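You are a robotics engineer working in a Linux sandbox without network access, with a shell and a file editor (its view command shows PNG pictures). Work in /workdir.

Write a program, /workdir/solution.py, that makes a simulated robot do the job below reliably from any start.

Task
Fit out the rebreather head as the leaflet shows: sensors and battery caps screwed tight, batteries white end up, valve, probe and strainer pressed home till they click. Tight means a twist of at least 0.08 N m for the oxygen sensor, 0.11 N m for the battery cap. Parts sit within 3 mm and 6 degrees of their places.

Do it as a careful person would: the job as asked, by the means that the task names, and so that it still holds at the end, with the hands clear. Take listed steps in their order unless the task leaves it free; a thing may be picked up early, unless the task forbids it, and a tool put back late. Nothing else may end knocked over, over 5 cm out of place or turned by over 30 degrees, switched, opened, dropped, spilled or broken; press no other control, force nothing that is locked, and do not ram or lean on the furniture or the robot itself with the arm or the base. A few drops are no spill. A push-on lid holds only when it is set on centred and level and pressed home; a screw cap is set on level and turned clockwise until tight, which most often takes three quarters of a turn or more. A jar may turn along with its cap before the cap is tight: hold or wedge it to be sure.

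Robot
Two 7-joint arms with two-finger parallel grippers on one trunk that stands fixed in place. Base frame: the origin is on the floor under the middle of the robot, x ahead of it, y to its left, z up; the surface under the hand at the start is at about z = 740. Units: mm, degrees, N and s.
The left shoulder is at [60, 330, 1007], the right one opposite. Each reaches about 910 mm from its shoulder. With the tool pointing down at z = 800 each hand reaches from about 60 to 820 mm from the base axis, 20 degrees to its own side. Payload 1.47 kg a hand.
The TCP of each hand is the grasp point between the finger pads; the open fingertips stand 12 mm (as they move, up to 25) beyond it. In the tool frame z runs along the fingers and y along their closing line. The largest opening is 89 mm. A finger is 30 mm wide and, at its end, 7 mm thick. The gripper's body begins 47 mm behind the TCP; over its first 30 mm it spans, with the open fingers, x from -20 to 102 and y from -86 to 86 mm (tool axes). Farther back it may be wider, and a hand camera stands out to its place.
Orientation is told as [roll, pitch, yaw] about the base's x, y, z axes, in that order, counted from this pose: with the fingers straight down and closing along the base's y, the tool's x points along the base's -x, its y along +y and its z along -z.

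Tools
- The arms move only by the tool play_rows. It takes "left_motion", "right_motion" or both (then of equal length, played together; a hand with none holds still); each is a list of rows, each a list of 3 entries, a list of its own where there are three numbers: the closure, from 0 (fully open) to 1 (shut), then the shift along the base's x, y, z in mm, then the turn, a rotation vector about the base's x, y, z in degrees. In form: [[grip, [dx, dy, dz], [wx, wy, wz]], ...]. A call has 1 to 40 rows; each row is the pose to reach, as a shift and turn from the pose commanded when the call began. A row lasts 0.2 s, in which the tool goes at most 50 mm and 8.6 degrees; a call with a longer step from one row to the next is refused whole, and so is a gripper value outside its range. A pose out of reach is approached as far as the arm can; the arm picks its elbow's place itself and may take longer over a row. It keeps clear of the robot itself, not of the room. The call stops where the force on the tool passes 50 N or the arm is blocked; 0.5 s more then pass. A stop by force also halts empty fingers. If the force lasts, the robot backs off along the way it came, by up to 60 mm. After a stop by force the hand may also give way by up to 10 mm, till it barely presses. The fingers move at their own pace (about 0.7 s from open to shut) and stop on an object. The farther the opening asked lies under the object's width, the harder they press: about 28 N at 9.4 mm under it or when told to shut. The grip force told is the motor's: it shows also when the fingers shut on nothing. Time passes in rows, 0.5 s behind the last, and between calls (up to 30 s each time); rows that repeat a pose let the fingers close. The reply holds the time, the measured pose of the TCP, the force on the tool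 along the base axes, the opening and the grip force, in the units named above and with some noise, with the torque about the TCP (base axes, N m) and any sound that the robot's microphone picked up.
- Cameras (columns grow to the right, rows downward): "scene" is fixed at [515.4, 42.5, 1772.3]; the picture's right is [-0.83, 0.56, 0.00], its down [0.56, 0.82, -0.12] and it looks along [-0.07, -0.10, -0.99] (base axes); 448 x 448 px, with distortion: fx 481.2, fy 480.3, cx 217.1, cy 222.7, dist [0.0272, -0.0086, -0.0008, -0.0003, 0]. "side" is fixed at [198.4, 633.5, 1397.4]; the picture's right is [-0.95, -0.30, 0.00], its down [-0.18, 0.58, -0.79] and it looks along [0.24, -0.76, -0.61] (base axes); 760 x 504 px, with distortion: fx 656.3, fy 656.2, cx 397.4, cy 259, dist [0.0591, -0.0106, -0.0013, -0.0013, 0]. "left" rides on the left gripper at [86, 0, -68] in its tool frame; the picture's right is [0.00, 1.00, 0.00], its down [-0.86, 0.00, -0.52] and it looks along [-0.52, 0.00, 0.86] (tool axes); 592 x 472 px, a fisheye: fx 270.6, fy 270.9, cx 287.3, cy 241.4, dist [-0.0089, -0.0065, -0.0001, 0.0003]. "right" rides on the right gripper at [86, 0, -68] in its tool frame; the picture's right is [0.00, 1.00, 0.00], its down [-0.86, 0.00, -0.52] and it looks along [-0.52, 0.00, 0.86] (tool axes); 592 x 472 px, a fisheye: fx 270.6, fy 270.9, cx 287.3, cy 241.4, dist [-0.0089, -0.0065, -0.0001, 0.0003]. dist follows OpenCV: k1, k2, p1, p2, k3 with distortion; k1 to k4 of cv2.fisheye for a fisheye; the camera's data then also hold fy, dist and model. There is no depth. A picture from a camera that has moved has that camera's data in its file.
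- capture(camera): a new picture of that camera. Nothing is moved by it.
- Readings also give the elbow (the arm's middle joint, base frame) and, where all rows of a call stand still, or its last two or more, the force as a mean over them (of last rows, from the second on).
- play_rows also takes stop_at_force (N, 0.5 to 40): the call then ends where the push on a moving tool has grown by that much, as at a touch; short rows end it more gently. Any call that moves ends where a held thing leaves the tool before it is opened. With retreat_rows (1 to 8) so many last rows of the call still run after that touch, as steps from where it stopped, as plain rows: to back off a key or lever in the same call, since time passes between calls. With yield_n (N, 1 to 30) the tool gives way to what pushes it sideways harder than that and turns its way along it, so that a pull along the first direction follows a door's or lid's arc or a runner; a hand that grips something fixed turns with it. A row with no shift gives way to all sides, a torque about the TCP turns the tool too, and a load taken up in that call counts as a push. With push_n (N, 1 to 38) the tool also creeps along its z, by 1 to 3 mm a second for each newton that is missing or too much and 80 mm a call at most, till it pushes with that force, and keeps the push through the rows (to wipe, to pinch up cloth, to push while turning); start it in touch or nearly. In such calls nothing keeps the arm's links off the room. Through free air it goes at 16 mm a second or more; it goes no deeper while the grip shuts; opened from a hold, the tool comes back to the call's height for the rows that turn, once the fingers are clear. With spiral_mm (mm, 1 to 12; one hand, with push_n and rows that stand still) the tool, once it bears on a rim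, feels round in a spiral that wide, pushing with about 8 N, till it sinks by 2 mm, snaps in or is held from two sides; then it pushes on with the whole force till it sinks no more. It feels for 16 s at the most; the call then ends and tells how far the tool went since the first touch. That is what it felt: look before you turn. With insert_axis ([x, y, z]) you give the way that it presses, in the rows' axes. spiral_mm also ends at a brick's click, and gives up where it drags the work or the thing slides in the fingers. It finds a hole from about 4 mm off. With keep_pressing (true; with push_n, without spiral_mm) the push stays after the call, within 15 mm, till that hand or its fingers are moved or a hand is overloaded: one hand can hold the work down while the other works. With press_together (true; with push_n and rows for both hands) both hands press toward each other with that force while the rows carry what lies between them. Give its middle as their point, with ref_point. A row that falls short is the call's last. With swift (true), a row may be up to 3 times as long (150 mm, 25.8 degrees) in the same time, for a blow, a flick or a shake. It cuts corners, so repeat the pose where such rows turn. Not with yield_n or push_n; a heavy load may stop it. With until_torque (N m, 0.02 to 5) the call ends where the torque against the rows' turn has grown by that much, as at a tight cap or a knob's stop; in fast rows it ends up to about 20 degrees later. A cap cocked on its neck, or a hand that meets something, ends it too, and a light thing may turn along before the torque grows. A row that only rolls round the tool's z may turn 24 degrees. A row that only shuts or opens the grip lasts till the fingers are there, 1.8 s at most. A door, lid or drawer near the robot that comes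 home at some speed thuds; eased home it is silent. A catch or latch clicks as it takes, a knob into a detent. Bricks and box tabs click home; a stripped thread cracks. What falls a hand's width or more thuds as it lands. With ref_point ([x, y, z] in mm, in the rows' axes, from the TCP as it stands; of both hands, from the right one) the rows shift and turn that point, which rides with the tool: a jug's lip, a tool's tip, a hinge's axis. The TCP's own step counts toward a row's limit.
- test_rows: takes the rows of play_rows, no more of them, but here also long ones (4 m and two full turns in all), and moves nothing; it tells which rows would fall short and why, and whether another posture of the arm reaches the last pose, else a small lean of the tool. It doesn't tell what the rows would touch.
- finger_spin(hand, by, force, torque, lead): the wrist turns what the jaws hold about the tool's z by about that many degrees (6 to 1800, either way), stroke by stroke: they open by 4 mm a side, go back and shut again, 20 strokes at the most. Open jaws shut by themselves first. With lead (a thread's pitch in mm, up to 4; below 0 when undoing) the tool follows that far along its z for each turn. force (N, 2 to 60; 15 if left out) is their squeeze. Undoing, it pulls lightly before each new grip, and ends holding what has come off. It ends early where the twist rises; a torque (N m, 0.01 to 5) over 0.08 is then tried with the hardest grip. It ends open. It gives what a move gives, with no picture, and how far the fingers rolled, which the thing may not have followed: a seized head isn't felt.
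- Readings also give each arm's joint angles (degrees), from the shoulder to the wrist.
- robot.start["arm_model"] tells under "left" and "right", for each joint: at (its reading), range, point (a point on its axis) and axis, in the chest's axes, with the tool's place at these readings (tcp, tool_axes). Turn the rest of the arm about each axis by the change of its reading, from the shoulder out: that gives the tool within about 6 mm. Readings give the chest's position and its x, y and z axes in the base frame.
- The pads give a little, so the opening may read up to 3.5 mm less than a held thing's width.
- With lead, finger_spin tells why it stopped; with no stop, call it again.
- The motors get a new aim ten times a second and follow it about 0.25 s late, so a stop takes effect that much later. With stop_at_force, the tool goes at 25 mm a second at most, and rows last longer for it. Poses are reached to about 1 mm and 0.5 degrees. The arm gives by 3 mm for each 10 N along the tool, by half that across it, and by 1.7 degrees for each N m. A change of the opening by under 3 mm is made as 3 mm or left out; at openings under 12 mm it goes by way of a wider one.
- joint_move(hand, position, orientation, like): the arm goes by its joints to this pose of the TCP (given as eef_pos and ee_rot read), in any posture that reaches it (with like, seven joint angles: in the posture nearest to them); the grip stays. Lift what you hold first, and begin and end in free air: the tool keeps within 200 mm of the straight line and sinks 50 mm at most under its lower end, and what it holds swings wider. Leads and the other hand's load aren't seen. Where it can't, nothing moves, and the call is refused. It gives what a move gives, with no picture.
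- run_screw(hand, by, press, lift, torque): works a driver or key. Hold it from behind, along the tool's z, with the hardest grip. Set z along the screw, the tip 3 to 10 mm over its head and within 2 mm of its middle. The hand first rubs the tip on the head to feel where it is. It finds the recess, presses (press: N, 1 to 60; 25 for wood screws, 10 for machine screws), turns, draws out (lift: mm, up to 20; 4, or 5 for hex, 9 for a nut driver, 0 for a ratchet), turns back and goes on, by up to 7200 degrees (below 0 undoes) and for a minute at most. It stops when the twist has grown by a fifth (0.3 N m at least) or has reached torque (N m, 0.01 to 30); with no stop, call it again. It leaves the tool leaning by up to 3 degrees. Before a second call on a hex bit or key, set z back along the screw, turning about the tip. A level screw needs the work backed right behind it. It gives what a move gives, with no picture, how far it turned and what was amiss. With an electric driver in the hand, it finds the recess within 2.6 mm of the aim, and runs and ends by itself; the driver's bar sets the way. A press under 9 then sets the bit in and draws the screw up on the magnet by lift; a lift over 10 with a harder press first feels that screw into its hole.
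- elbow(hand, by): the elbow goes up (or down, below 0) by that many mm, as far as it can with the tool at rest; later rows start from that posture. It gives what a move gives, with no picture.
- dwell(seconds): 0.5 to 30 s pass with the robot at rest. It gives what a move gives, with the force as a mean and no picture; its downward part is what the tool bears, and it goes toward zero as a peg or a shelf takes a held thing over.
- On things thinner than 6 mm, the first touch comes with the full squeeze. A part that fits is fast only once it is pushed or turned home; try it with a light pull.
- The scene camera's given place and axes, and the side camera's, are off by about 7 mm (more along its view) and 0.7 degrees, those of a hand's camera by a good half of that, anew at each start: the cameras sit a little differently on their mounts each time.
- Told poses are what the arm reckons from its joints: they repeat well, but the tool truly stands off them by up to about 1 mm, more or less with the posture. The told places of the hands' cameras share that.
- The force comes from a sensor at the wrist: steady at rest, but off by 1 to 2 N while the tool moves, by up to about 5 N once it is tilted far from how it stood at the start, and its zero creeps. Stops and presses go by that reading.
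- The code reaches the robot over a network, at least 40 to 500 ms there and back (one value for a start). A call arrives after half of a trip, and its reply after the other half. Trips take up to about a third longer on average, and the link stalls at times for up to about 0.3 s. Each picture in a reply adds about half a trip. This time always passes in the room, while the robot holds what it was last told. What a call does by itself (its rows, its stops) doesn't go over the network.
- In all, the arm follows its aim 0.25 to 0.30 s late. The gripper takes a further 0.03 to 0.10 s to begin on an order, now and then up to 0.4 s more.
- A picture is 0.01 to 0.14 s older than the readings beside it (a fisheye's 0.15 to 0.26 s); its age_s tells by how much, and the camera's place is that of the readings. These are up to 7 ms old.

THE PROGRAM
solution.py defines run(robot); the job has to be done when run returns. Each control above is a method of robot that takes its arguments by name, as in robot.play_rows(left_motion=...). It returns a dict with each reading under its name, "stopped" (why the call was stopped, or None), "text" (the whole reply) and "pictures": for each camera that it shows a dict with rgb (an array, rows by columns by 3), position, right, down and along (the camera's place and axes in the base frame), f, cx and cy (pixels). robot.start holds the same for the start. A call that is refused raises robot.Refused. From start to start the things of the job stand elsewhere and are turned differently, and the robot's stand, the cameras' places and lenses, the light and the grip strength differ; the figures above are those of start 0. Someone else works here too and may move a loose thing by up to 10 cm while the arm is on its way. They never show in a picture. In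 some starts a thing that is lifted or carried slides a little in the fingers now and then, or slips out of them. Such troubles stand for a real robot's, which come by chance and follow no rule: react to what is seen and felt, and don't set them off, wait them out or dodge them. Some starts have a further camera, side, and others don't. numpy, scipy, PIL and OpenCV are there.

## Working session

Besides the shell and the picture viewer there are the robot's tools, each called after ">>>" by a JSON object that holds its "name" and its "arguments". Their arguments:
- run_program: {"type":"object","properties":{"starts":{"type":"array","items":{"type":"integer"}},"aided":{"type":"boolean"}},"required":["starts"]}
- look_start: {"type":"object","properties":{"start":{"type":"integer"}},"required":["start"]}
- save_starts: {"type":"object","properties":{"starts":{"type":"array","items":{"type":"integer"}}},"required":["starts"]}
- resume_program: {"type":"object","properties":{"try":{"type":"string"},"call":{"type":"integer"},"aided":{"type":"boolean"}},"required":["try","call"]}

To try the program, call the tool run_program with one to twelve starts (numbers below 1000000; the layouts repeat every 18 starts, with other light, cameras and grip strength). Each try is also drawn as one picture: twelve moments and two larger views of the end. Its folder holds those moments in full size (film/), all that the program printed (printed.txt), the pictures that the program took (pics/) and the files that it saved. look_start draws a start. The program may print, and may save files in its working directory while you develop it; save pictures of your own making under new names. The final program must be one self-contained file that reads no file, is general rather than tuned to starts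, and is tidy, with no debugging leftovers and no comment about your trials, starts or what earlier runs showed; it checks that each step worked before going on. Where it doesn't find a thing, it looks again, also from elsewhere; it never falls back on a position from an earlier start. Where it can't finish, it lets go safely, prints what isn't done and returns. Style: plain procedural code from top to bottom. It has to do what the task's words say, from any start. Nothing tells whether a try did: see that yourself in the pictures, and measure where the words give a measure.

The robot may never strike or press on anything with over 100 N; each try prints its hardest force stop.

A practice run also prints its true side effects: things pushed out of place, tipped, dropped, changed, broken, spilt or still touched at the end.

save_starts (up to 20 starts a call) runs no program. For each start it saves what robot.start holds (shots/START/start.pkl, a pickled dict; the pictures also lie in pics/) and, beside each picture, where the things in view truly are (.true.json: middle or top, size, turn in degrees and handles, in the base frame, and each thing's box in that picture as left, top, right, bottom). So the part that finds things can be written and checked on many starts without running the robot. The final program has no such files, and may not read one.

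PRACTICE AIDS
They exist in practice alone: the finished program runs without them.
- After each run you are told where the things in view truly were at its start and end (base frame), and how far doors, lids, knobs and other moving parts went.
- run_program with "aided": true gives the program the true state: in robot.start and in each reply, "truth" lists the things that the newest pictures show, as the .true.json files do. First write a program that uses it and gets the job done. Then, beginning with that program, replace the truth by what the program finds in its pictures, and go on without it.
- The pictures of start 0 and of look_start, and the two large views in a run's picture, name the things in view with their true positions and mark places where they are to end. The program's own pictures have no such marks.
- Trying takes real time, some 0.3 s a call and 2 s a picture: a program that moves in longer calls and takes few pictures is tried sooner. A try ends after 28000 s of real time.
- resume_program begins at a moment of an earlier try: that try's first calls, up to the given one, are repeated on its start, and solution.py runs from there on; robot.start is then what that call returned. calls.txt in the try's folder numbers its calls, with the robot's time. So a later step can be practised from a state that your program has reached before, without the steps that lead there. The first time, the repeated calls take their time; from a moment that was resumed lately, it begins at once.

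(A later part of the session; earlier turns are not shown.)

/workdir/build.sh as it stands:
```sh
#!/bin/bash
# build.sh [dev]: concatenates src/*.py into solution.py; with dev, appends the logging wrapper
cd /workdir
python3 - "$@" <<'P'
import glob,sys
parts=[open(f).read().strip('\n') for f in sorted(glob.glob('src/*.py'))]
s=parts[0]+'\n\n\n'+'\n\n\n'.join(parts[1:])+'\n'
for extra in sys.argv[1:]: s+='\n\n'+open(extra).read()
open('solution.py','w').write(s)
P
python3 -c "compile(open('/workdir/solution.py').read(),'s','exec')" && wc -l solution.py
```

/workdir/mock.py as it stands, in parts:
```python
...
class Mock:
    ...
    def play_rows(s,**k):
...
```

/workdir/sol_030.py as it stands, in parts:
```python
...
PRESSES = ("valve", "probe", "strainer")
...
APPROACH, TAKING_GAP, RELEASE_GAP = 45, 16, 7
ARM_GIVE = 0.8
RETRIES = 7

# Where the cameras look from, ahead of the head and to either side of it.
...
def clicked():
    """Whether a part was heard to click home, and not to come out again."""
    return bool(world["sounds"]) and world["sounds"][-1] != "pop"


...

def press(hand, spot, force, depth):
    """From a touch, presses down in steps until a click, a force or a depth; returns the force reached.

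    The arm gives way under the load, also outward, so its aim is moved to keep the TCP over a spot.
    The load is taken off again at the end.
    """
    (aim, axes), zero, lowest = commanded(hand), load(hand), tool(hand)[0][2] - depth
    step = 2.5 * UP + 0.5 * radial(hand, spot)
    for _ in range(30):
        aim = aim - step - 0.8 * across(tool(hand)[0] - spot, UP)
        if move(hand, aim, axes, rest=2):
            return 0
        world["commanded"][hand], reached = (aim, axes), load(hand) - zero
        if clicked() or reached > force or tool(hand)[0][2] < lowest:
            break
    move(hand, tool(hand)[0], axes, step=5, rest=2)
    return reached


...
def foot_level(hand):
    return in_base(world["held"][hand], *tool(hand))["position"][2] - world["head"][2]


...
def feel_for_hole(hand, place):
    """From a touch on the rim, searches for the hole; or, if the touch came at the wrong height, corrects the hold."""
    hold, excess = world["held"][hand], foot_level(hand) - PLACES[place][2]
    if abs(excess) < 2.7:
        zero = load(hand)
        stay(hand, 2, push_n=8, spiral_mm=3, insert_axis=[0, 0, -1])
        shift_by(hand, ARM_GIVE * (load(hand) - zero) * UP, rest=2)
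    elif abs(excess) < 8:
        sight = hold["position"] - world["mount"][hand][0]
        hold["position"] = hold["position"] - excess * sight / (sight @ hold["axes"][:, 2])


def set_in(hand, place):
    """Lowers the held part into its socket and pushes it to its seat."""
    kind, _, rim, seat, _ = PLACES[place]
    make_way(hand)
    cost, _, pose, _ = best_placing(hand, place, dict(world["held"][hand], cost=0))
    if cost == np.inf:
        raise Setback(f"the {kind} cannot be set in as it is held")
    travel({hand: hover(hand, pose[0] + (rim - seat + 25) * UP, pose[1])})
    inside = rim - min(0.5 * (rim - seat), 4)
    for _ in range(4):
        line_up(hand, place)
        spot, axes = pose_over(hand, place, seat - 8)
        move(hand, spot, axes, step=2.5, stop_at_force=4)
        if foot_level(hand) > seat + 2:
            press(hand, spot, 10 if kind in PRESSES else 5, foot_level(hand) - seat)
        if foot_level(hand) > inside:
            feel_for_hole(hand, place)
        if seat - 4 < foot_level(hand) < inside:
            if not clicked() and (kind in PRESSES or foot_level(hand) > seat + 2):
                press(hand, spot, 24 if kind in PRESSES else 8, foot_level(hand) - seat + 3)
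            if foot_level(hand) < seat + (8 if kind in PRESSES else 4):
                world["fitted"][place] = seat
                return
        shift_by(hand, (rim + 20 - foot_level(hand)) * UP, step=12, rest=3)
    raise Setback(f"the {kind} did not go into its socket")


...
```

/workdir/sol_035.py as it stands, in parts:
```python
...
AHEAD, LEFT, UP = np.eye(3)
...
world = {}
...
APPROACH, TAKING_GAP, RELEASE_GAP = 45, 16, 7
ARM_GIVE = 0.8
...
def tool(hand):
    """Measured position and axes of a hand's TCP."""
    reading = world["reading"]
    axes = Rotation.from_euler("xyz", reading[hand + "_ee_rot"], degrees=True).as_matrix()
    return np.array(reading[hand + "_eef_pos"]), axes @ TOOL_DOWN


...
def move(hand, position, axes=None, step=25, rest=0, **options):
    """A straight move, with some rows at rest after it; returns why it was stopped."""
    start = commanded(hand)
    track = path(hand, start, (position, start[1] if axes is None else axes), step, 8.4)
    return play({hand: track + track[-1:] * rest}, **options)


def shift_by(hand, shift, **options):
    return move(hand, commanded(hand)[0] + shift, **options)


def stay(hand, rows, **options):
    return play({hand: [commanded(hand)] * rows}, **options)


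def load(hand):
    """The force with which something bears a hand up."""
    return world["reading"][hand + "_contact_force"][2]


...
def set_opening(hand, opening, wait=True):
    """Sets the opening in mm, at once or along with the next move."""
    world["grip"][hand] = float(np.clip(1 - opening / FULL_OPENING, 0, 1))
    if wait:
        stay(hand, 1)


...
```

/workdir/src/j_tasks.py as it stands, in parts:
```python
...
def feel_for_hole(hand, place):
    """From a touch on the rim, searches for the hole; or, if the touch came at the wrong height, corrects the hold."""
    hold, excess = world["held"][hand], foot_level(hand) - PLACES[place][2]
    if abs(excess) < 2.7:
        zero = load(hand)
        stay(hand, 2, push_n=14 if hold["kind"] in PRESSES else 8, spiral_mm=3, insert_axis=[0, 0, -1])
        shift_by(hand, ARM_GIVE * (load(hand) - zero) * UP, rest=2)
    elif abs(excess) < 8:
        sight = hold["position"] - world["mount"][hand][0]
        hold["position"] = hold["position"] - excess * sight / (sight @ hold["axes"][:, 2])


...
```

```bash
cd /workdir && cat devwrap.py; cat mont.py; ls runs/040_start810003/pics | tail -120 | grep png | tr '\n' ' '
```

```text
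# ---- development wrapper ----
import os, pickle, time, traceback
np.set_printoptions(suppress=True, precision=1, linewidth=200)
_LOG = open("log.txt", "w"); _VIEWS = []; _STACK = []
_START = int(os.path.basename(os.getcwd()).split("start")[-1]) if "start" in os.path.basename(os.getcwd()) else -1
_NAMES={'oxygen sensor':'sensor','battery':'battery','battery cap':'cap','centre tube':'tube','solenoid valve':'valve','temperature probe':'probe','strainer cap':'strainer','water trap sleeve':'sleeve','sensor contact bar':'bar','rebreather head':'head'}
_TRUTH = [[]]
def log(*a): print("%6.1f" % world["reading"]["time"], " " * len(_STACK), *a, file=_LOG, flush=True)
def _things(T): return (T["things"] if isinstance(T, dict) else T) or []
def _err(part):
    c = middle(part); ts = [t for t in _TRUTH[0] if _NAMES.get(t["name"]) == part["kind"]]
    if not ts: return "-"
    t = min(ts, key=lambda t: length(c - t["centre"]))
    return "err %s tilt %.1f/%s" % (c - t["centre"], angle(part["axes"][:, 2], UP), t["tilt"])
def _desc(p): return "%s c%s a%s e%.2f c%.2f %s" % (p["kind"], middle(p), np.round(p["axes"][:, 2], 2).tolist(), p.get("edges", -1), p.get("colour", -1), _err(p))
def _hold(h): return "hold p%s pitch %.1f roll %.1f e%.2f" % (h["position"], np.degrees(np.arctan2(h["axes"][0, 2], -h["axes"][2, 2])), np.degrees(np.arcsin(h["axes"][1, 2])), h.get("edges", -1))
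_send = send
def send(control, **k):
    r = _send(control, **k)
    hands = [h for h in HANDS if h + "_motion" in k or k.get("hand") == h]
    opts = {a: b for a, b in k.items() if not a.endswith("motion") and a not in ("hand", "insert_axis")}
    extra = [l[:110] for l in r["text"].split("\n") if l and not l.startswith(("stopped", "left_", "right_", "time", "chest", "left joints", "right joints", "truth"))]
    for h in hands:
        log(".", control[:6], h[0], len(k.get(h + "_motion", [])), opts or "", r[h + "_eef_pos"], r[h + "_ee_rot"], "F", r[h + "_contact_force"], "w", r[h + "_gripper_width"],
            ("J", [round(j) for j in r[h + "_joint angles"]], np.round(arm_strain(h, *tool(h)))) if k.get("swift") or control != "play_rows" else "",
            ("foot %.1f %s" % (foot_level(h), _off(h))) if h in world["held"] and not k.get("swift") else "", (r["stopped"] or "")[:90], extra or "")
    return r
def look(hand):
    reply = world["robot"].capture(camera=hand); listen(reply)
    view = make_view(hand, reply["pictures"][hand])
    if reply.get("truth"): _TRUTH[0] = _things(reply["truth"])
    keep = {k: v for k, v in view.items() if k not in ("image", "maps", "rgb")}
    keep.update(png=cv2.imencode(".png", view["rgb"])[1], truth=_TRUTH[0], stack=list(_STACK), time=world["reading"]["time"], tools={h: tool(h) for h in HANDS}, widths={h: width(h) for h in HANDS},
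        world=pickle.loads(pickle.dumps({k: v for k, v in world.items() if k not in ("robot", "reading")})))
    _VIEWS.append(0); log("look", hand[0], "#%d" % (len(_VIEWS) - 1))
    with open("views.pkl", "ab") as f: pickle.dump(keep, f)
    return view
def _wrap(name, after=None, quiet=False):
    f = globals()[name]
    def g(*a, **k):
        if not quiet: log(">", name, [x for x in a if isinstance(x, str)])
        _STACK.append(name); t = time.process_time()
        try: r = f(*a, **k)
        except Setback as e:
            _STACK.pop(); log("!", name, e); raise
        _STACK.pop()
        if after: log("<", name, "cpu %.1f" % (time.process_time() - t), after(r, *a))
        return r
    globals()[name] = g
def _head():
    t = [t for t in _TRUTH[0] if t["name"] == "rebreather head"]
    return "head %s true %s" % (world["head"], (t[0]["centre"], t[0]["yaw"]) if t else "")
for _n in ("get_bearings", "survey", "pick", "hand_over", "put_down", "rearrange", "set_in", "screw_tight", "press_home", "fill", "reset_posture", "close_on", "carry_off"): _wrap(_n)
_wrap("find_sockets", lambda r, *a: (r, _head()), True)
_wrap("calibrate", lambda r, h, v: (round(r, 2), np.round(world["calibration"][h], 2).tolist(), _head()), True)
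_wrap("find_board", lambda r, *a: world["board"], True)
_wrap("find_leaflet", lambda r, *a: world["leaflet"], True)
_wrap("find_loose_parts", lambda r, *a: "".join("\n            " + _desc(p) for p in world["loose"]), True)
_wrap("fit_head", lambda r, *a: (round(r, 2), _head()), True)
_wrap("inspect", lambda r, h, p, pose: _desc(p), True)
_wrap("follow_side_hold", lambda r, h, v: (_hold(world["held"][h]), _err(in_base(world["held"][h], *tool(h)))), True)
_wrap("follow_top_hold", lambda r, v: (_hold(world["held"][v["hand"]]), _err(in_base(world["held"][v["hand"]], *v["tool"]))), True)
_wrap("feel_for_hole", lambda r, h, p: _hold(world["held"][h]), True)
def _off(h):
    p = in_base(world["held"][h], *tool(h))["position"]
    d = min((p - at_place(q, 0)["position"] for q in PLACES if PLACES[q][0] == world["held"][h]["kind"]), key=lambda d: length(d[:2]))
    return str((d * [1, 1, 0] @ tool(h)[1])[:2]) if length(d[:2]) < 12 else ""
_plan = plan
def plan(parts, ways):
    r = _plan(parts, ways)
    if "put_down" not in _STACK: log("< plan", round(r[0], 1), (r[2], middle(r[1]), r[4] and _hold(r[4])) if len(r) > 1 else "")
    return r
_wrap("seen_in_place", lambda r, *a: (a[0], r), True)
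_close = close_on
def close_on(hand, hold, pose):
    log("grasp", _hold(hold), "lean %.0f" % angle(pose[1][:, 2], -UP)); return _close(hand, hold, pose)
_run = run
def run(robot):
    if robot.start.get("truth"): _TRUTH[0] = _things(robot.start["truth"])
    try: (globals().get("dev_run") or _run)(robot)
    except Exception:
        traceback.print_exc(file=_LOG); _LOG.flush(); print(traceback.format_exc()[-400:])
    log("END", world["fitted"], "rss", __import__("resource").getrusage(0).ru_maxrss // 1024)
import sys
from PIL import Image, ImageDraw
import glob
def mont(run,nums,out='v/a.png',cols=4,W=444,H=354):
    d='runs/%s/pics/'%run
    fs=[glob.glob(d+'%03d_*.png'%int(n))[0] for n in nums]
    im=Image.new('RGB',(W*cols,H*((len(fs)+cols-1)//cols)))
    for i,f in enumerate(fs):
        a=Image.open(f).convert('RGB').resize((W,H),Image.LANCZOS); ImageDraw.Draw(a).text((4,4),f.split('/')[-1],fill=(255,255,0))
        im.paste(a,(i%cols*W,i//cols*H))
    im.save(out)
if __name__=='__main__': mont(sys.argv[1],sys.argv[2:])
192_left.png 203_left.png 205_left.png 212_left.png 213_right.png 222_right.png 224_right.png 244_right.png 246_right.png 248_right.png 260_left.png 262_left.png 269_left.png 270_right.png 279_right.png 281_right.png 293_right.png 296_right.png 298_right.png 304_right.png 306_right.png 311_right.png 313_right.png 315_right.png 327_left.png 328_right.png 336_left.png 338_left.png 344_left.png 347_right.png 349_right.png 355_right.png 357_right.png 363_right.png 369_right.png 372_left.png 374_left.png 376_left.png 380_right.png 382_right.png 384_right.png 390_right.png 392_right.png 398_right.png 403_right.png 406_left.png 408_left.png 414_left.png 416_left.png 421_left.png 423_left.png 425_left.png 432_left.png 434_left.png 439_left.png 442_right.png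 444_right.png 450_right.png 452_right.png 471_right.png 
```

```bash
cd /workdir && cat > solution.py <<'EOF'
def run(robot):
    def show(tag, r):
        T = r.get("truth") or []
        T = T["things"] if isinstance(T, dict) else T
        print(tag, r["right_eef_pos"], r["right_contact_force"], [l[:150] for l in r["text"].split("\n") if l.startswith(("heard", "stopped", "the right"))], [t["centre"] for t in T if "probe" in t["name"]])
        return r
    def go(dz, g=1.0, n=3):
        return robot.play_rows(right_motion=[[g, [0, 0, dz], [0, 0, 0]]] * n)
    zero = show("start", robot.start)["right_contact_force"][2]
    r = show("spiral", robot.play_rows(right_motion=[[1.0, [0, 0, 0], [0, 0, 0]]] * 2, push_n=14, spiral_mm=3, insert_axis=[0, 0, -1]))
    up = 0.8 * (r["right_contact_force"][2] - zero)
    show("relief %.1f" % up, go(up))
    show("opened", go(0, g=0.72, n=1))
    show("lifted", go(20, 0.72))
EOF
python mont.py 040_start810003 269 270 279 281 293 296
```

```text
(no output)
```

View /workdir/v/a.png

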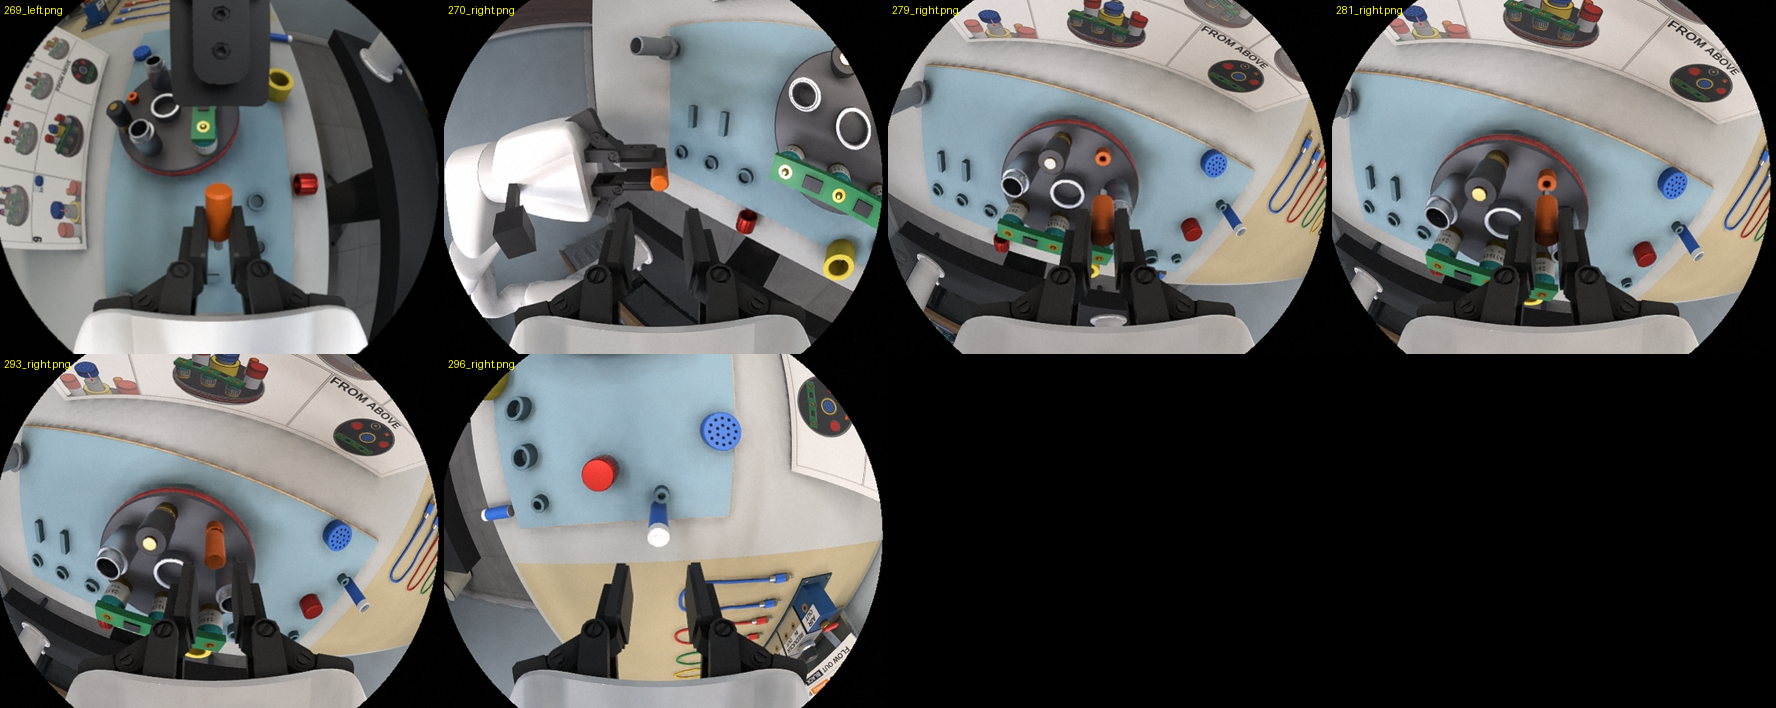

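>>> {"name": "resume_program", "arguments": {"try": "040_start810003", "call": 255, "aided": true}}

```text
start 810003: the program ran to its end; ended at 827 s after 4 calls; force stops 0; side effects: none; picture: runs/041_start810003/film.png
truly, at the start (base frame, mm): sensor contact bar middle [540.0, 115.0, 769.0], turned -90.0 degrees; battery middle [611.0, -343.0, 783.0], turned 129.0 degrees; battery middle [378.0, -329.0, 749.0], turned -90.0 degrees; centre tube middle [651.0, 189.0, 791.0], turned 81.0 degrees; water trap sleeve middle [421.0, -150.0, 769.0], turned -152.0 degrees; oxygen sensor middle [600.0, 127.0, 766.0], turned 67.0 degrees; oxygen sensor middle [644.0, 57.0, 766.0], turned -59.0 degrees; oxygen sensor middle [415.0, 171.0, 765.0], turned 74.0 degrees; battery cap middle [395.0, 18.0, 757.0], turned 92.0 degrees; battery cap middle [557.0, -295.0, 765.0], turned -69.0 degrees; solenoid valve middle [442.0, -248.0, 764.0], turned -26.0 degrees; temperature probe middle [584.0, -197.0, 758.0], turned 75.0 degrees; strainer cap middle [675.0, -260.0, 759.0], turned 153.0 degrees; rebreather head middle [580.0, -80.0, 797.0], turned -90.0 degrees; rebreather job board middle [555.0, -80.0, 754.0], turned -90.0 degrees
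truly, at the end (base frame, mm): sensor contact bar middle [538.0, -80.0, 839.0], turned -90.0 degrees; battery middle [611.0, -343.0, 783.0], turned 129.0 degrees; battery middle [378.0, -329.0, 749.0], turned -90.0 degrees; centre tube middle [651.0, 189.0, 791.0], turned 81.0 degrees; water trap sleeve middle [421.0, -150.0, 769.0], turned -152.0 degrees; oxygen sensor middle [538.0, -136.0, 819.0], turned 148.0 degrees; oxygen sensor middle [538.0, -80.0, 819.0], turned 94.0 degrees; oxygen sensor middle [538.0, -24.0, 819.0], turned 132.0 degrees; battery cap middle [395.0, 18.0, 757.0], turned 92.0 degrees; battery cap middle [557.0, -295.0, 765.0], turned -69.0 degrees; solenoid valve middle [646.0, -58.0, 820.0], turned 138.0 degrees; temperature probe middle [646.0, -104.0, 816.0], turned 104.0 degrees; strainer cap middle [675.0, -260.0, 759.0], turned 153.0 degrees; rebreather head middle [580.0, -80.0, 797.0], turned -90.0 degrees; rebreather job board middle [555.0, -80.0, 754.0], turned -90.0 degrees; rebreather head leaflet middle [849.0, -80.0, 873.0], turned -84.0 degrees
start [644.9, -105.4, 865.8] [0.0, -0.3, 0.2] [] [[647.0, -103.0, 829.0]]
spiral [645.0, -105.5, 853.0] [0.7, -0.1, 0.5] ['the right tool went since the first touch: [-0.2, -0.2, -12.9]', 'heard: snap', 'stopped in row 2 (right hand): it sank and bears again, or is held from two sides; the commanded pose is now the measured one'] [[646.0, -104.0, 816.0]]
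relief 0.2 [645.0, -105.5, 853.0] [0.5, -0.2, 0.5] [] [[646.0, -104.0, 816.0]]
opened [645.0, -105.6, 853.0] [0.2, -0.5, 0.3] [] [[646.0, -104.0, 816.0]]
lifted [645.3, -105.4, 873.2] [0.3, -0.1, 0.0] [] [[646.0, -104.0, 816.0]]
```

```bash
cd /workdir && head -3 solution.py; tail -7 runs/041_start810003/calls.txt; sed -n 254,261p runs/040_start810003/calls.txt; python - <<'EOF'
import glob
for d in sorted(glob.glob('runs/040_*'))+['runs/030_start720016']:
    L=[l.split() for l in open(d+'/calls.txt')]
    t=[float(l[1]) for l in L]; n=[l[3] for l in L]
    # stretches of plain calls between two captures that hold at least 7 calls
    i=0; out=[]
    caps=[k for k,x in enumerate(n) if x=='capture']
    for a,b in zip(caps,caps[1:]):
        if b-a>7 and all(x=='play_rows' for x in n[a+1:b]):
            dt=[round(t[k]-t[k-1],1) for k in range(a+1,b)]
            if sum(x<1.6 for x in dt)>=4 and dt[-1]<2.6: out.append((a+2,dt))
    print(d)
    for o in out: print('   ',o)
EOF
```

```text
def run(robot):
    def show(tag, r):
        T = r.get("truth") or []
253 814.7 s play_rows
254 816.1 s play_rows
255 817.9 s play_rows
256 822.7 s play_rows
257 824.1 s play_rows
258 825.4 s play_rows
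259 826.8 s play_rows
254 816.1 s play_rows
255 817.9 s play_rows
256 821.9 s play_rows
257 824.1 s play_rows
258 826.1 s play_rows
259 828.2 s play_rows
260 828.5 s capture
261 834.0 s play_rows
runs/040_start810001
    (205, [1.9, 1.7, 1.3, 1.2, 1.3, 1.2, 1.3, 1.2, 1.5, 1.3, 1.2, 1.3, 1.2, 1.3, 1.2, 1.7, 1.0, 1.9])
    (251, [1.9, 1.6, 1.3, 1.2, 1.3, 1.2, 1.3, 1.2, 1.5, 1.3, 1.2, 1.3, 1.2, 1.3, 1.4, 1.1, 1.8])
    (456, [2.1, 2.5, 1.2, 1.3, 1.3, 1.2, 1.5, 1.0, 1.9])
runs/040_start810002
    (172, [1.9, 2.0, 1.3, 1.4, 1.4, 1.4, 1.3, 1.3, 1.7, 1.4, 1.4, 1.3, 1.3, 1.3, 1.4, 1.3, 1.7, 2.0, 2.0])
    (226, [2.0, 1.6, 1.4, 1.3, 1.4, 1.3, 1.4, 1.3, 1.5, 1.4, 1.3, 1.4, 1.3, 1.4, 1.5, 1.1, 1.9])
    (284, [2.0, 5.2, 1.3, 1.4, 1.3, 1.4, 1.3, 1.4, 1.6, 1.4, 1.4, 1.3, 1.5, 1.1, 2.0])
    (433, [2.4, 2.5, 1.3, 1.4, 1.3, 1.3, 1.6, 1.1, 1.9])
runs/040_start810003
    (195, [2.2, 2.1, 1.4, 1.5, 1.4, 1.4, 1.5, 1.4, 1.9, 1.4, 1.5, 1.4, 1.5, 1.4, 1.4, 1.9, 1.3, 2.0])
    (249, [2.1, 1.8, 1.4, 1.4, 1.5, 1.4, 1.8, 4.0, 2.2, 2.0, 2.1])
    (413, [2.4, 1.9, 1.5, 1.4, 1.5, 1.4, 1.5, 1.4, 1.4, 1.7, 1.5, 1.4, 1.5, 1.4, 1.6, 1.3, 2.0])
runs/040_start810004
    (212, [1.8, 2.0, 1.3, 1.3, 1.3, 1.3, 1.3, 1.3, 1.7, 1.4, 1.3, 1.3, 1.3, 1.3, 1.3, 1.3, 1.7, 1.5, 2.0])
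    (259, [1.9, 1.5, 1.3, 1.4, 1.3, 1.3, 1.3, 1.3, 1.3, 1.5, 1.3, 1.3, 1.3, 1.3, 1.3, 1.6, 1.0, 1.9])
    (418, [2.3, 2.3, 1.4, 1.3, 1.3, 1.3, 1.5, 1.1, 1.9])
runs/040_start810005
    (214, [1.7, 1.9, 1.2, 1.2, 1.2, 1.2, 1.2, 1.3, 1.6, 1.2, 1.2, 1.2, 1.2, 1.2, 1.2, 1.2, 1.6, 1.0, 1.8])
    (261, [1.8, 1.9, 1.2, 1.2, 1.2, 1.2, 1.2, 1.3, 1.2, 1.2, 1.4, 1.0, 1.8])
    (462, [2.5, 1.6, 1.2, 1.2, 1.2, 1.2, 1.3, 1.2, 1.2, 1.2, 1.4, 1.1, 1.8])
runs/040_start810007
    (192, [1.9, 1.9, 1.4, 1.4, 1.3, 1.4, 1.3, 1.4, 1.8, 1.4, 1.4, 1.3, 1.4, 1.3, 1.4, 1.3, 1.4, 1.8, 1.2, 1.9])
    (236, [1.9, 2.0, 1.4, 1.4, 1.3, 1.4, 1.4, 1.4, 1.4, 1.7, 1.4, 1.4, 1.3, 1.4, 1.3, 1.4, 1.7, 1.2, 1.9])
    (387, [2.2, 2.6, 1.3, 1.4, 1.4, 1.3, 1.6, 1.2, 2.0])
runs/040_start810008
    (168, [2.1, 2.1, 1.5, 1.5, 1.5, 1.5, 1.5, 1.4, 1.8, 1.5, 1.5, 1.4, 1.5, 1.5, 1.4, 1.9, 1.3, 2.0])
    (221, [2.1, 2.0, 1.4, 1.5, 1.5, 1.4, 2.0, 8.7, 1.5, 1.4, 1.5, 1.5, 1.5, 1.4, 1.7, 1.3, 2.1])
    (382, [2.5, 2.5, 1.5, 1.4, 1.5, 1.5, 1.6, 1.3, 2.1])
runs/040_start810009
    (190, [1.9, 2.1, 1.3, 1.4, 1.4, 1.4, 1.4, 1.4, 1.8, 1.3, 1.4, 1.4, 1.4, 1.4, 1.4, 1.4, 1.8, 1.2, 2.0])
    (232, [2.1, 1.8, 1.4, 1.4, 1.4, 1.3, 1.4, 1.4, 1.4, 1.8, 1.4, 1.4, 1.3, 1.4, 1.4, 1.5, 1.7, 1.6, 2.0])
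    (433, [2.4, 2.7, 1.4, 1.3, 1.4, 1.4, 1.6, 1.7, 2.0])
runs/040_start810012
    (179, [1.9, 1.8, 1.2, 1.3, 1.2, 1.3, 1.2, 1.3, 1.4, 1.3, 1.2, 1.3, 1.2, 1.3, 1.2, 1.5, 1.9, 1.8])
    (221, [1.9, 1.6, 1.3, 1.2, 1.3, 1.2, 1.7, 3.4, 2.0, 1.2, 1.3, 1.3, 1.2, 1.3, 1.2, 1.2, 1.3, 1.6, 1.9, 1.8])
    (245, [1.6, 0.8, 1.9, 1.2, 1.3, 1.4, 1.3, 1.2, 1.3, 1.2, 1.3, 1.2, 1.2, 1.3, 1.2, 1.3, 1.3, 2.4, 1.0, 1.4])
    (414, [2.1, 2.6, 1.4, 1.2, 1.3, 1.3, 1.4, 1.1, 2.0])
runs/040_start810013
    (194, [1.6, 1.9, 1.2, 1.2, 1.2, 1.2, 1.2, 1.4, 1.2, 1.2, 1.2, 1.2, 1.2, 1.2, 1.6, 1.0, 1.8])
    (224, [1.3, 2.2, 1.2, 1.0, 1.2, 3.2, 2.5])
    (234, [1.7, 1.6, 1.2, 1.2, 1.2, 1.2, 1.6, 3.2, 2.0, 1.8, 1.8])
    (374, [2.1, 2.4, 1.2, 1.2, 1.2, 1.2, 1.4, 1.0, 1.8])
runs/040_start810016
    (202, [2.2, 1.8, 1.6, 1.4, 1.5, 1.5, 1.5, 1.4, 1.5, 1.9, 1.5, 1.5, 1.4, 1.5, 1.5, 1.5, 1.4, 1.9, 1.3, 2.1])
    (245, [2.2, 1.9, 1.5, 1.4, 1.5, 1.5, 1.9, 3.0, 1.5, 1.5, 1.5, 1.4, 1.5, 1.5, 1.7, 1.3, 2.0])
    (405, [2.4, 2.7, 1.5, 1.5, 1.5, 1.4, 1.7, 1.3, 2.1])
runs/040_start810017
    (206, [2.1, 2.4, 1.5, 1.5, 1.5, 1.5, 1.4, 1.6, 1.4, 1.9, 1.5, 1.5, 1.5, 1.5, 1.5, 1.5, 1.6, 1.4, 2.1, 1.3, 2.1])
    (334, [2.4, 1.9, 1.4, 1.5, 1.5, 1.3, 2.1, 2.1])
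    (432, [2.7, 2.7, 1.5, 1.5, 1.5, 1.5, 1.6, 1.4, 2.1])
runs/030_start720016
    (203, [1.8, 1.8, 1.2, 1.2, 1.1, 1.2, 1.2, 1.1, 1.6, 1.2, 1.2, 1.2, 1.1, 1.2, 1.2, 1.1, 1.6, 1.0, 1.8])
    (235, [1.3, 2.2, 1.2, 1.0, 1.2, 3.6, 2.4])
    (245, [1.7, 1.4, 1.2, 1.2, 1.1, 1.2, 1.6, 16.3, 1.1, 1.0, 1.8])
    (326, [1.8, 1.5, 1.2, 1.2, 1.2, 1.1, 1.2, 1.4, 1.0, 1.7, 1.8])
    (409, [1.9, 2.5, 1.2, 1.2, 1.2, 1.1, 1.4, 1.0, 1.8])
```

```bash
cd /workdir && cp sol_035.py solution.py && cat >> solution.py <<'EOF'


def run(robot):
    world.update(robot=robot, reading=robot.start, sounds=[], held={}, grip={"right": 1.0, "left": 0.0}, commanded={})
    hand = "right"
    last = [robot.start["time"]]
    def show(tag):
        r = world["reading"]
        T = r.get("truth") or []
        T = T["things"] if isinstance(T, dict) else T
        print(tag, "dt %.1f" % (r["time"] - last[0]), r["right_eef_pos"], r["right_contact_force"], "w", r["right_gripper_width"],
              [l[-45:] for l in r["text"].split("\n") if l.startswith(("heard", "stopped", "the right"))], [t["centre"][2] for t in T if "probe" in t["name"]])
        last[0] = r["time"]
    p0, r0 = tool(hand)
    for offset in ([0, 0], [0, 0], [0.3, 0], [0, 0.3], [-0.3, -0.3]):
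        zero = load(hand)
        stay(hand, 2, push_n=14, spiral_mm=3, insert_axis=[0, 0, -1]); show("spiral")
        up = ARM_GIVE * (load(hand) - zero)
        shift_by(hand, up * UP, rest=2); show("  relief %.1f" % up)
        move(hand, np.array([*tool(hand)[0][:2], p0[2] + 8]), r0, step=3, rest=3)
        move(hand, p0 + [*offset, 4], r0, step=3, rest=3)
        move(hand, p0 + [*offset, 0], r0, step=3, rest=3); show("  again")
EOF
```

```text
(no output)
```

>>> {"name": "resume_program", "arguments": {"try": "040_start810003", "call": 255, "aided": true}}

```text
start 810003: the program ran to its end; ended at 914 s after 25 calls; force stops 0; side effects: rb probe is still touched; picture: runs/042_start810003/film.png
truly, at the start (base frame, mm): sensor contact bar middle [540.0, 115.0, 769.0], turned -90.0 degrees; battery middle [611.0, -343.0, 783.0], turned 129.0 degrees; battery middle [378.0, -329.0, 749.0], turned -90.0 degrees; centre tube middle [651.0, 189.0, 791.0], turned 81.0 degrees; water trap sleeve middle [421.0, -150.0, 769.0], turned -152.0 degrees; oxygen sensor middle [600.0, 127.0, 766.0], turned 67.0 degrees; oxygen sensor middle [644.0, 57.0, 766.0], turned -59.0 degrees; oxygen sensor middle [415.0, 171.0, 765.0], turned 74.0 degrees; battery cap middle [395.0, 18.0, 757.0], turned 92.0 degrees; battery cap middle [557.0, -295.0, 765.0], turned -69.0 degrees; solenoid valve middle [442.0, -248.0, 764.0], turned -26.0 degrees; temperature probe middle [584.0, -197.0, 758.0], turned 75.0 degrees; strainer cap middle [675.0, -260.0, 759.0], turned 153.0 degrees; rebreather head middle [580.0, -80.0, 797.0], turned -90.0 degrees; rebreather job board middle [555.0, -80.0, 754.0], turned -90.0 degrees
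truly, at the end (base frame, mm): sensor contact bar middle [538.0, -80.0, 839.0], turned -90.0 degrees; battery middle [611.0, -343.0, 783.0], turned 129.0 degrees; battery middle [378.0, -329.0, 749.0], turned -90.0 degrees; centre tube middle [651.0, 189.0, 791.0], turned 81.0 degrees; water trap sleeve middle [421.0, -150.0, 769.0], turned -152.0 degrees; oxygen sensor middle [538.0, -136.0, 819.0], turned 148.0 degrees; oxygen sensor middle [538.0, -80.0, 819.0], turned 95.0 degrees; oxygen sensor middle [538.0, -24.0, 819.0], turned 132.0 degrees; battery cap middle [395.0, 18.0, 757.0], turned 92.0 degrees; battery cap middle [557.0, -295.0, 765.0], turned -69.0 degrees; solenoid valve middle [646.0, -57.0, 819.0], turned 138.0 degrees; temperature probe middle [647.0, -104.0, 833.0], turned 103.0 degrees; strainer cap middle [675.0, -260.0, 759.0], turned 153.0 degrees; rebreather head middle [580.0, -79.0, 797.0], turned -90.0 degrees; rebreather job board middle [555.0, -80.0, 754.0], turned -90.0 degrees; rebreather head leaflet middle [849.0, -80.0, 873.0], turned -84.0 degrees
spiral dt 4.8 [645.0, -105.5, 853.0] [0.7, -0.1, 0.5] w 14.8 ['nt since the first touch: [-0.2, -0.2, -12.9]', 'heard: snap', 's; the commanded pose is now the measured one'] [816.0]
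  relief 0.2 dt 1.4 [645.0, -105.5, 853.0] [0.4, -0.2, 0.4] w 14.8 [] [816.0]
  again dt 6.5 [645.2, -105.7, 865.8] [0.3, -0.2, 0.2] w 14.8 [] [829.0]
spiral dt 3.9 [646.6, -104.9, 856.8] [0.8, 0.1, 0.6] w 14.8 [' went since the first touch: [0.7, 0.5, -8.0]', 's; the commanded pose is now the measured one'] [821.0]
  relief 0.3 dt 1.5 [646.6, -105.0, 856.9] [0.1, -0.1, 0.4] w 14.8 [] [821.0]
  again dt 6.4 [645.2, -105.2, 865.5] [0.1, -0.5, 0.2] w 14.8 [] [829.0]
spiral dt 17.6 [643.6, -103.9, 856.2] [5.1, -3.9, 7.0] w 15.1 ['went since the first touch: [-2.3, 1.5, -5.5]'] [821.0]
  relief 5.4 dt 1.5 [642.7, -104.1, 856.3] [6.9, -3.4, 0.9] w 14.8 [] [821.0]
  again dt 6.7 [645.0, -105.8, 865.8] [0.3, -0.4, 0.0] w 14.8 [] [830.0]
spiral dt 17.5 [645.4, -106.1, 863.0] [-2.0, -4.3, 9.4] w 14.8 ['ent since the first touch: [-0.6, -0.3, -1.9]'] [829.0]
  relief 7.5 dt 1.4 [642.9, -103.5, 863.0] [0.3, -0.3, 0.4] w 14.8 [] [829.0]
  again dt 6.0 [644.8, -104.7, 866.2] [0.4, -0.3, 0.0] w 14.8 [] [832.0]
spiral dt 12.3 [642.7, -105.1, 854.5] [0.8, 0.2, 0.6] w 14.8 ['ent since the first touch: [-2.8, -0.4, -8.5]', 's; the commanded pose is now the measured one'] [822.0]
  relief 0.5 dt 1.5 [642.7, -105.1, 854.5] [0.7, -0.1, 0.3] w 14.8 [] [822.0]
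  again dt 6.5 [645.3, -105.4, 866.1] [0.2, -0.1, 0.2] w 14.8 [] [833.0]
```

```bash
cd /workdir && cp sol_035.py solution.py && cat >> solution.py <<'EOF'


def run(robot):
    world.update(robot=robot, reading=robot.start, sounds=[], held={}, grip={"right": 1.0, "left": 0.0}, commanded={})
    hand = "right"
    last = [robot.start["time"]]
    def show(tag):
        r = world["reading"]
        T = r.get("truth") or []
        T = T["things"] if isinstance(T, dict) else T
        print(tag, "dt %.1f" % (r["time"] - last[0]), r["right_eef_pos"], r["right_contact_force"], "w", r["right_gripper_width"],
              [l for l in r["text"].split("\n") if l.startswith(("heard", "stopped", "the right"))], [t["centre"][2] for t in T if "probe" in t["name"]])
        last[0] = r["time"]
    show("spiral")
    up = ARM_GIVE * (load(hand) - 0.2)
    shift_by(hand, up * UP, rest=2); show("relief %.1f" % up)
    set_opening(hand, 16 + RELEASE_GAP); show("release")
    shift_by(hand, 30 * UP, step=15, rest=3); show("lift")
EOF
```

```text
(no output)
```

>>> {"name": "resume_program", "arguments": {"try": "040_start810003", "call": 256, "aided": true}}

```text
start 810003: the program ran to its end; ended at 828 s after 3 calls; force stops 0; side effects: none; picture: runs/043_start810003/film.png
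truly, at the start (base frame, mm): sensor contact bar middle [540.0, 115.0, 769.0], turned -90.0 degrees; battery middle [611.0, -343.0, 783.0], turned 129.0 degrees; battery middle [378.0, -329.0, 749.0], turned -90.0 degrees; centre tube middle [651.0, 189.0, 791.0], turned 81.0 degrees; water trap sleeve middle [421.0, -150.0, 769.0], turned -152.0 degrees; oxygen sensor middle [600.0, 127.0, 766.0], turned 67.0 degrees; oxygen sensor middle [644.0, 57.0, 766.0], turned -59.0 degrees; oxygen sensor middle [415.0, 171.0, 765.0], turned 74.0 degrees; battery cap middle [395.0, 18.0, 757.0], turned 92.0 degrees; battery cap middle [557.0, -295.0, 765.0], turned -69.0 degrees; solenoid valve middle [442.0, -248.0, 764.0], turned -26.0 degrees; temperature probe middle [584.0, -197.0, 758.0], turned 75.0 degrees; strainer cap middle [675.0, -260.0, 759.0], turned 153.0 degrees; rebreather head middle [580.0, -80.0, 797.0], turned -90.0 degrees; rebreather job board middle [555.0, -80.0, 754.0], turned -90.0 degrees
truly, at the end (base frame, mm): sensor contact bar middle [538.0, -80.0, 839.0], turned -90.0 degrees; battery middle [611.0, -343.0, 783.0], turned 129.0 degrees; battery middle [378.0, -329.0, 749.0], turned -90.0 degrees; centre tube middle [651.0, 189.0, 791.0], turned 81.0 degrees; water trap sleeve middle [421.0, -150.0, 769.0], turned -152.0 degrees; oxygen sensor middle [538.0, -136.0, 819.0], turned 148.0 degrees; oxygen sensor middle [538.0, -80.0, 819.0], turned 94.0 degrees; oxygen sensor middle [538.0, -24.0, 819.0], turned 132.0 degrees; battery cap middle [395.0, 18.0, 757.0], turned 92.0 degrees; battery cap middle [557.0, -295.0, 765.0], turned -69.0 degrees; solenoid valve middle [646.0, -58.0, 820.0], turned 138.0 degrees; temperature probe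 middle [646.0, -104.0, 820.0], turned 104.0 degrees; strainer cap middle [675.0, -260.0, 759.0], turned 153.0 degrees; rebreather head middle [580.0, -80.0, 797.0], turned -90.0 degrees; rebreather job board middle [555.0, -80.0, 754.0], turned -90.0 degrees; rebreather head leaflet middle [849.0, -80.0, 873.0], turned -84.0 degrees
spiral dt 0.0 [644.3, -105.8, 853.5] [1.8, 0.3, 0.2] w 14.8 ['the right tool went since the first touch: [-1.0, -0.5, -12.5]', 'heard: snap', 'stopped in row 2 (right hand): it sank and bears again, or is held from two sides; the commanded pose is now the measured one'] [817.0]
relief 0.0 dt 2.2 [644.7, -105.6, 856.4] [-2.2, -0.3, -0.1] w 14.8 [] [820.0]
release dt 2.0 [644.2, -105.4, 856.2] [0.3, -0.2, -0.1] w 23.5 [] [820.0]
lift dt 2.1 [644.8, -105.7, 886.8] [0.2, -0.2, 0.0] w 23.5 [] [820.0]
```

```bash
cd /workdir && cat ed.py && grep -n "def press" src/* && grep -n "ARM_GIVE" src/* && python - <<'EOF'
from ed import *
import glob
f=[p for p in glob.glob('src/*') if 'def press(' in open(p).read()][0]
a=[p for p in glob.glob('src/*') if 'ARM_GIVE = 0.8' in open(p).read()][0]
j=glob.glob('src/j_tasks*')[0]
def sub(p,old,new):
    s=open(p).read(); assert s.count(old)==1,(p,old); open(p,'w').write(s.replace(old,new))
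sub(f,'''    """From a touch, presses down in steps until a click, a force or a depth; returns the force reached.

''','''    """From a touch, presses down in steps until a force or a depth; returns the force reached.

    A part that has clicked needs only the force that brings it against its stop.
''')
sub(f,'''        if clicked() or reached > force or tool(hand)[0][2] < lowest:''','''        if reached > (SEATING_FORCE if clicked() else force) or tool(hand)[0][2] < lowest:''')
sub(a,'ARM_GIVE = 0.8\n','ARM_GIVE = 0.8\nSEATING_FORCE = 10\n')
sub(j,'push_n=14 if hold["kind"] in PRESSES else 8,','push_n=8,')
sub(j,'''            if not clicked() and (kind in PRESSES or foot_level(hand) > seat + 2):
''','''            if kind in PRESSES or foot_level(hand) > seat + 2:
''')
EOF
./build.sh && diff sol_030.py solution.py; cp solution.py sol_044.py; cat >> solution.py <<'EOF'


def run(robot):
    world.update(robot=robot, reading=robot.start, sounds=["snap"], held={}, grip={"right": 1.0, "left": 0.0}, commanded={}, shoulder={"right": np.array([60, -330, 1007.0])})
    hand = "right"
    last = [robot.start["time"]]
    def show(tag):
        r = world["reading"]
        T = r.get("truth") or []
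        T = T["things"] if isinstance(T, dict) else T
        print(tag, "dt %.1f" % (r["time"] - last[0]), r["right_eef_pos"], r["right_contact_force"], "w", r["right_gripper_width"],
              [l[:30] for l in r["text"].split("\n") if l.startswith(("heard", "stopped"))], [t["centre"][2] for t in T if "probe" in t["name"]])
        last[0] = r["time"]
    plain = send
    def shown(control, **k):
        r = plain(control, **k); show("call"); return r
    globals()["send"] = shown
    spot = np.array([644.9, -105.4, 845.0])
    shift_by(hand, ARM_GIVE * (load(hand) - 0.2) * UP, rest=2)
    print("press", press(hand, spot, 24, 6))
    set_opening(hand, 16 + RELEASE_GAP)
    shift_by(hand, 30 * UP, step=15, rest=3)
EOF
```

```text
def sub(f,a,b,new):
    s=open(f).read(); i=s.index(a); j=s.index(b,i) if b else len(s)
    open(f,'w').write(s[:i]+new+s[j:])
def rep(f,a,b):
    s=open(f).read(); assert s.count(a)==1,(f,a,s.count(a)); open(f,'w').write(s.replace(a,b))
A,B,C,D,E,F,G,H,I,J=['src/'+n+'.py' for n in 'a_base b_data c_shapes d_motion e_camera f_scene g_parts h_plan i_looking j_tasks'.split()]
src/d_motion.py:149:def press(hand, spot, force, depth):
src/j_tasks.py:229:def press_home(hand, place):
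src/b_data.py:114:ARM_GIVE = 0.8
src/j_tasks.py:154:        shift_by(hand, ARM_GIVE * (load(hand) - zero) * UP, rest=2)
2106 solution.py
219a220
> SEATING_FORCE = 10
641c642
<     """From a touch, presses down in steps until a click, a force or a depth; returns the force reached.
---
>     """From a touch, presses down in steps until a force or a depth; returns the force reached.
642a644
>     A part that has clicked needs only the force that brings it against its stop.
653c655
<         if clicked() or reached > force or tool(hand)[0][2] < lowest:
---
>         if reached > (SEATING_FORCE if clicked() else force) or tool(hand)[0][2] < lowest:
1953c1955
<             if not clicked() and (kind in PRESSES or foot_level(hand) > seat + 2):
---
>             if kind in PRESSES or foot_level(hand) > seat + 2:
```

>>> {"name": "resume_program", "arguments": {"try": "040_start810003", "call": 256, "aided": true}}

```text
start 810003: the program ran to its end; ended at 839 s after 10 calls; force stops 0; side effects: none; picture: runs/044_start810003/film.png
truly, at the start (base frame, mm): sensor contact bar middle [540.0, 115.0, 769.0], turned -90.0 degrees; battery middle [611.0, -343.0, 783.0], turned 129.0 degrees; battery middle [378.0, -329.0, 749.0], turned -90.0 degrees; centre tube middle [651.0, 189.0, 791.0], turned 81.0 degrees; water trap sleeve middle [421.0, -150.0, 769.0], turned -152.0 degrees; oxygen sensor middle [600.0, 127.0, 766.0], turned 67.0 degrees; oxygen sensor middle [644.0, 57.0, 766.0], turned -59.0 degrees; oxygen sensor middle [415.0, 171.0, 765.0], turned 74.0 degrees; battery cap middle [395.0, 18.0, 757.0], turned 92.0 degrees; battery cap middle [557.0, -295.0, 765.0], turned -69.0 degrees; solenoid valve middle [442.0, -248.0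, 764.0], turned -26.0 degrees; temperature probe middle [584.0, -197.0, 758.0], turned 75.0 degrees; strainer cap middle [675.0, -260.0, 759.0], turned 153.0 degrees; rebreather head middle [580.0, -80.0, 797.0], turned -90.0 degrees; rebreather job board middle [555.0, -80.0, 754.0], turned -90.0 degrees
truly, at the end (base frame, mm): sensor contact bar middle [538.0, -80.0, 839.0], turned -90.0 degrees; battery middle [611.0, -343.0, 783.0], turned 129.0 degrees; battery middle [378.0, -329.0, 749.0], turned -90.0 degrees; centre tube middle [651.0, 189.0, 791.0], turned 81.0 degrees; water trap sleeve middle [421.0, -150.0, 769.0], turned -152.0 degrees; oxygen sensor middle [538.0, -136.0, 819.0], turned 148.0 degrees; oxygen sensor middle [538.0, -80.0, 819.0], turned 94.0 degrees; oxygen sensor middle [538.0, -24.0, 819.0], turned 132.0 degrees; battery cap middle [395.0, 18.0, 757.0], turned 92.0 degrees; battery cap middle [557.0, -295.0, 765.0], turned -69.0 degrees; solenoid valve middle [646.0, -58.0, 819.0], turned 138.0 degrees; temperature probe middle [647.0, -104.0, 817.0], turned 104.0 degrees; strainer cap middle [675.0, -260.0, 759.0], turned 153.0 degrees; rebreather head middle [580.0, -80.0, 797.0], turned -90.0 degrees; rebreather job board middle [555.0, -80.0, 754.0], turned -90.0 degrees; rebreather head leaflet middle [849.0, -80.0, 873.0], turned -84.0 degrees
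call dt 2.2 [644.7, -105.6, 856.2] [-2.1, -0.3, -0.1] w 14.8 [] [820.0]
call dt 1.4 [644.7, -105.6, 856.5] [-1.8, -0.8, 0.0] w 14.8 [] [820.0]
call dt 1.4 [644.8, -105.6, 856.5] [-2.4, -0.7, 1.8] w 14.8 [] [820.0]
call dt 1.5 [645.1, -105.5, 856.4] [-2.0, -1.1, 5.3] w 14.8 [] [820.0]
call dt 1.4 [645.0, -105.5, 854.4] [-1.0, -1.2, 5.8] w 14.8 [] [818.0]
call dt 1.4 [645.0, -105.4, 853.1] [-1.7, -1.5, 7.0] w 14.8 [] [816.0]
call dt 1.5 [645.0, -105.5, 853.1] [-3.1, -1.1, 10.1] w 14.8 [] [816.0]
call dt 1.9 [645.3, -105.3, 853.5] [1.4, 0.4, -0.1] w 14.8 [] [817.0]
press 10.2
call dt 2.0 [645.3, -105.3, 853.6] [0.4, 0.0, 0.3] w 22.7 [] [817.0]
call dt 2.1 [645.2, -105.1, 883.4] [0.4, -0.4, 0.3] w 22.7 [] [817.0]
```

```bash
cd /workdir && ./build.sh && cmp solution.py sol_044.py && echo same && grep -c "def run" solution.py && timeout 500 python mt.py "[402,406]" 2>&1 | tail -6; cmp solution.py sol_044.py && ls runs | grep -c start9000[01][0-9]$
```

```text
2106 solution.py
same
1
    (aim, axes), zero, lowest = commanded(hand), load(hand), tool(hand)[0][2] - depth
                                                 ~~~~^^^^^^
  File "<string>", line 22, in load
TypeError: '<' not supported between instances of 'str' and 'int'


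0
```

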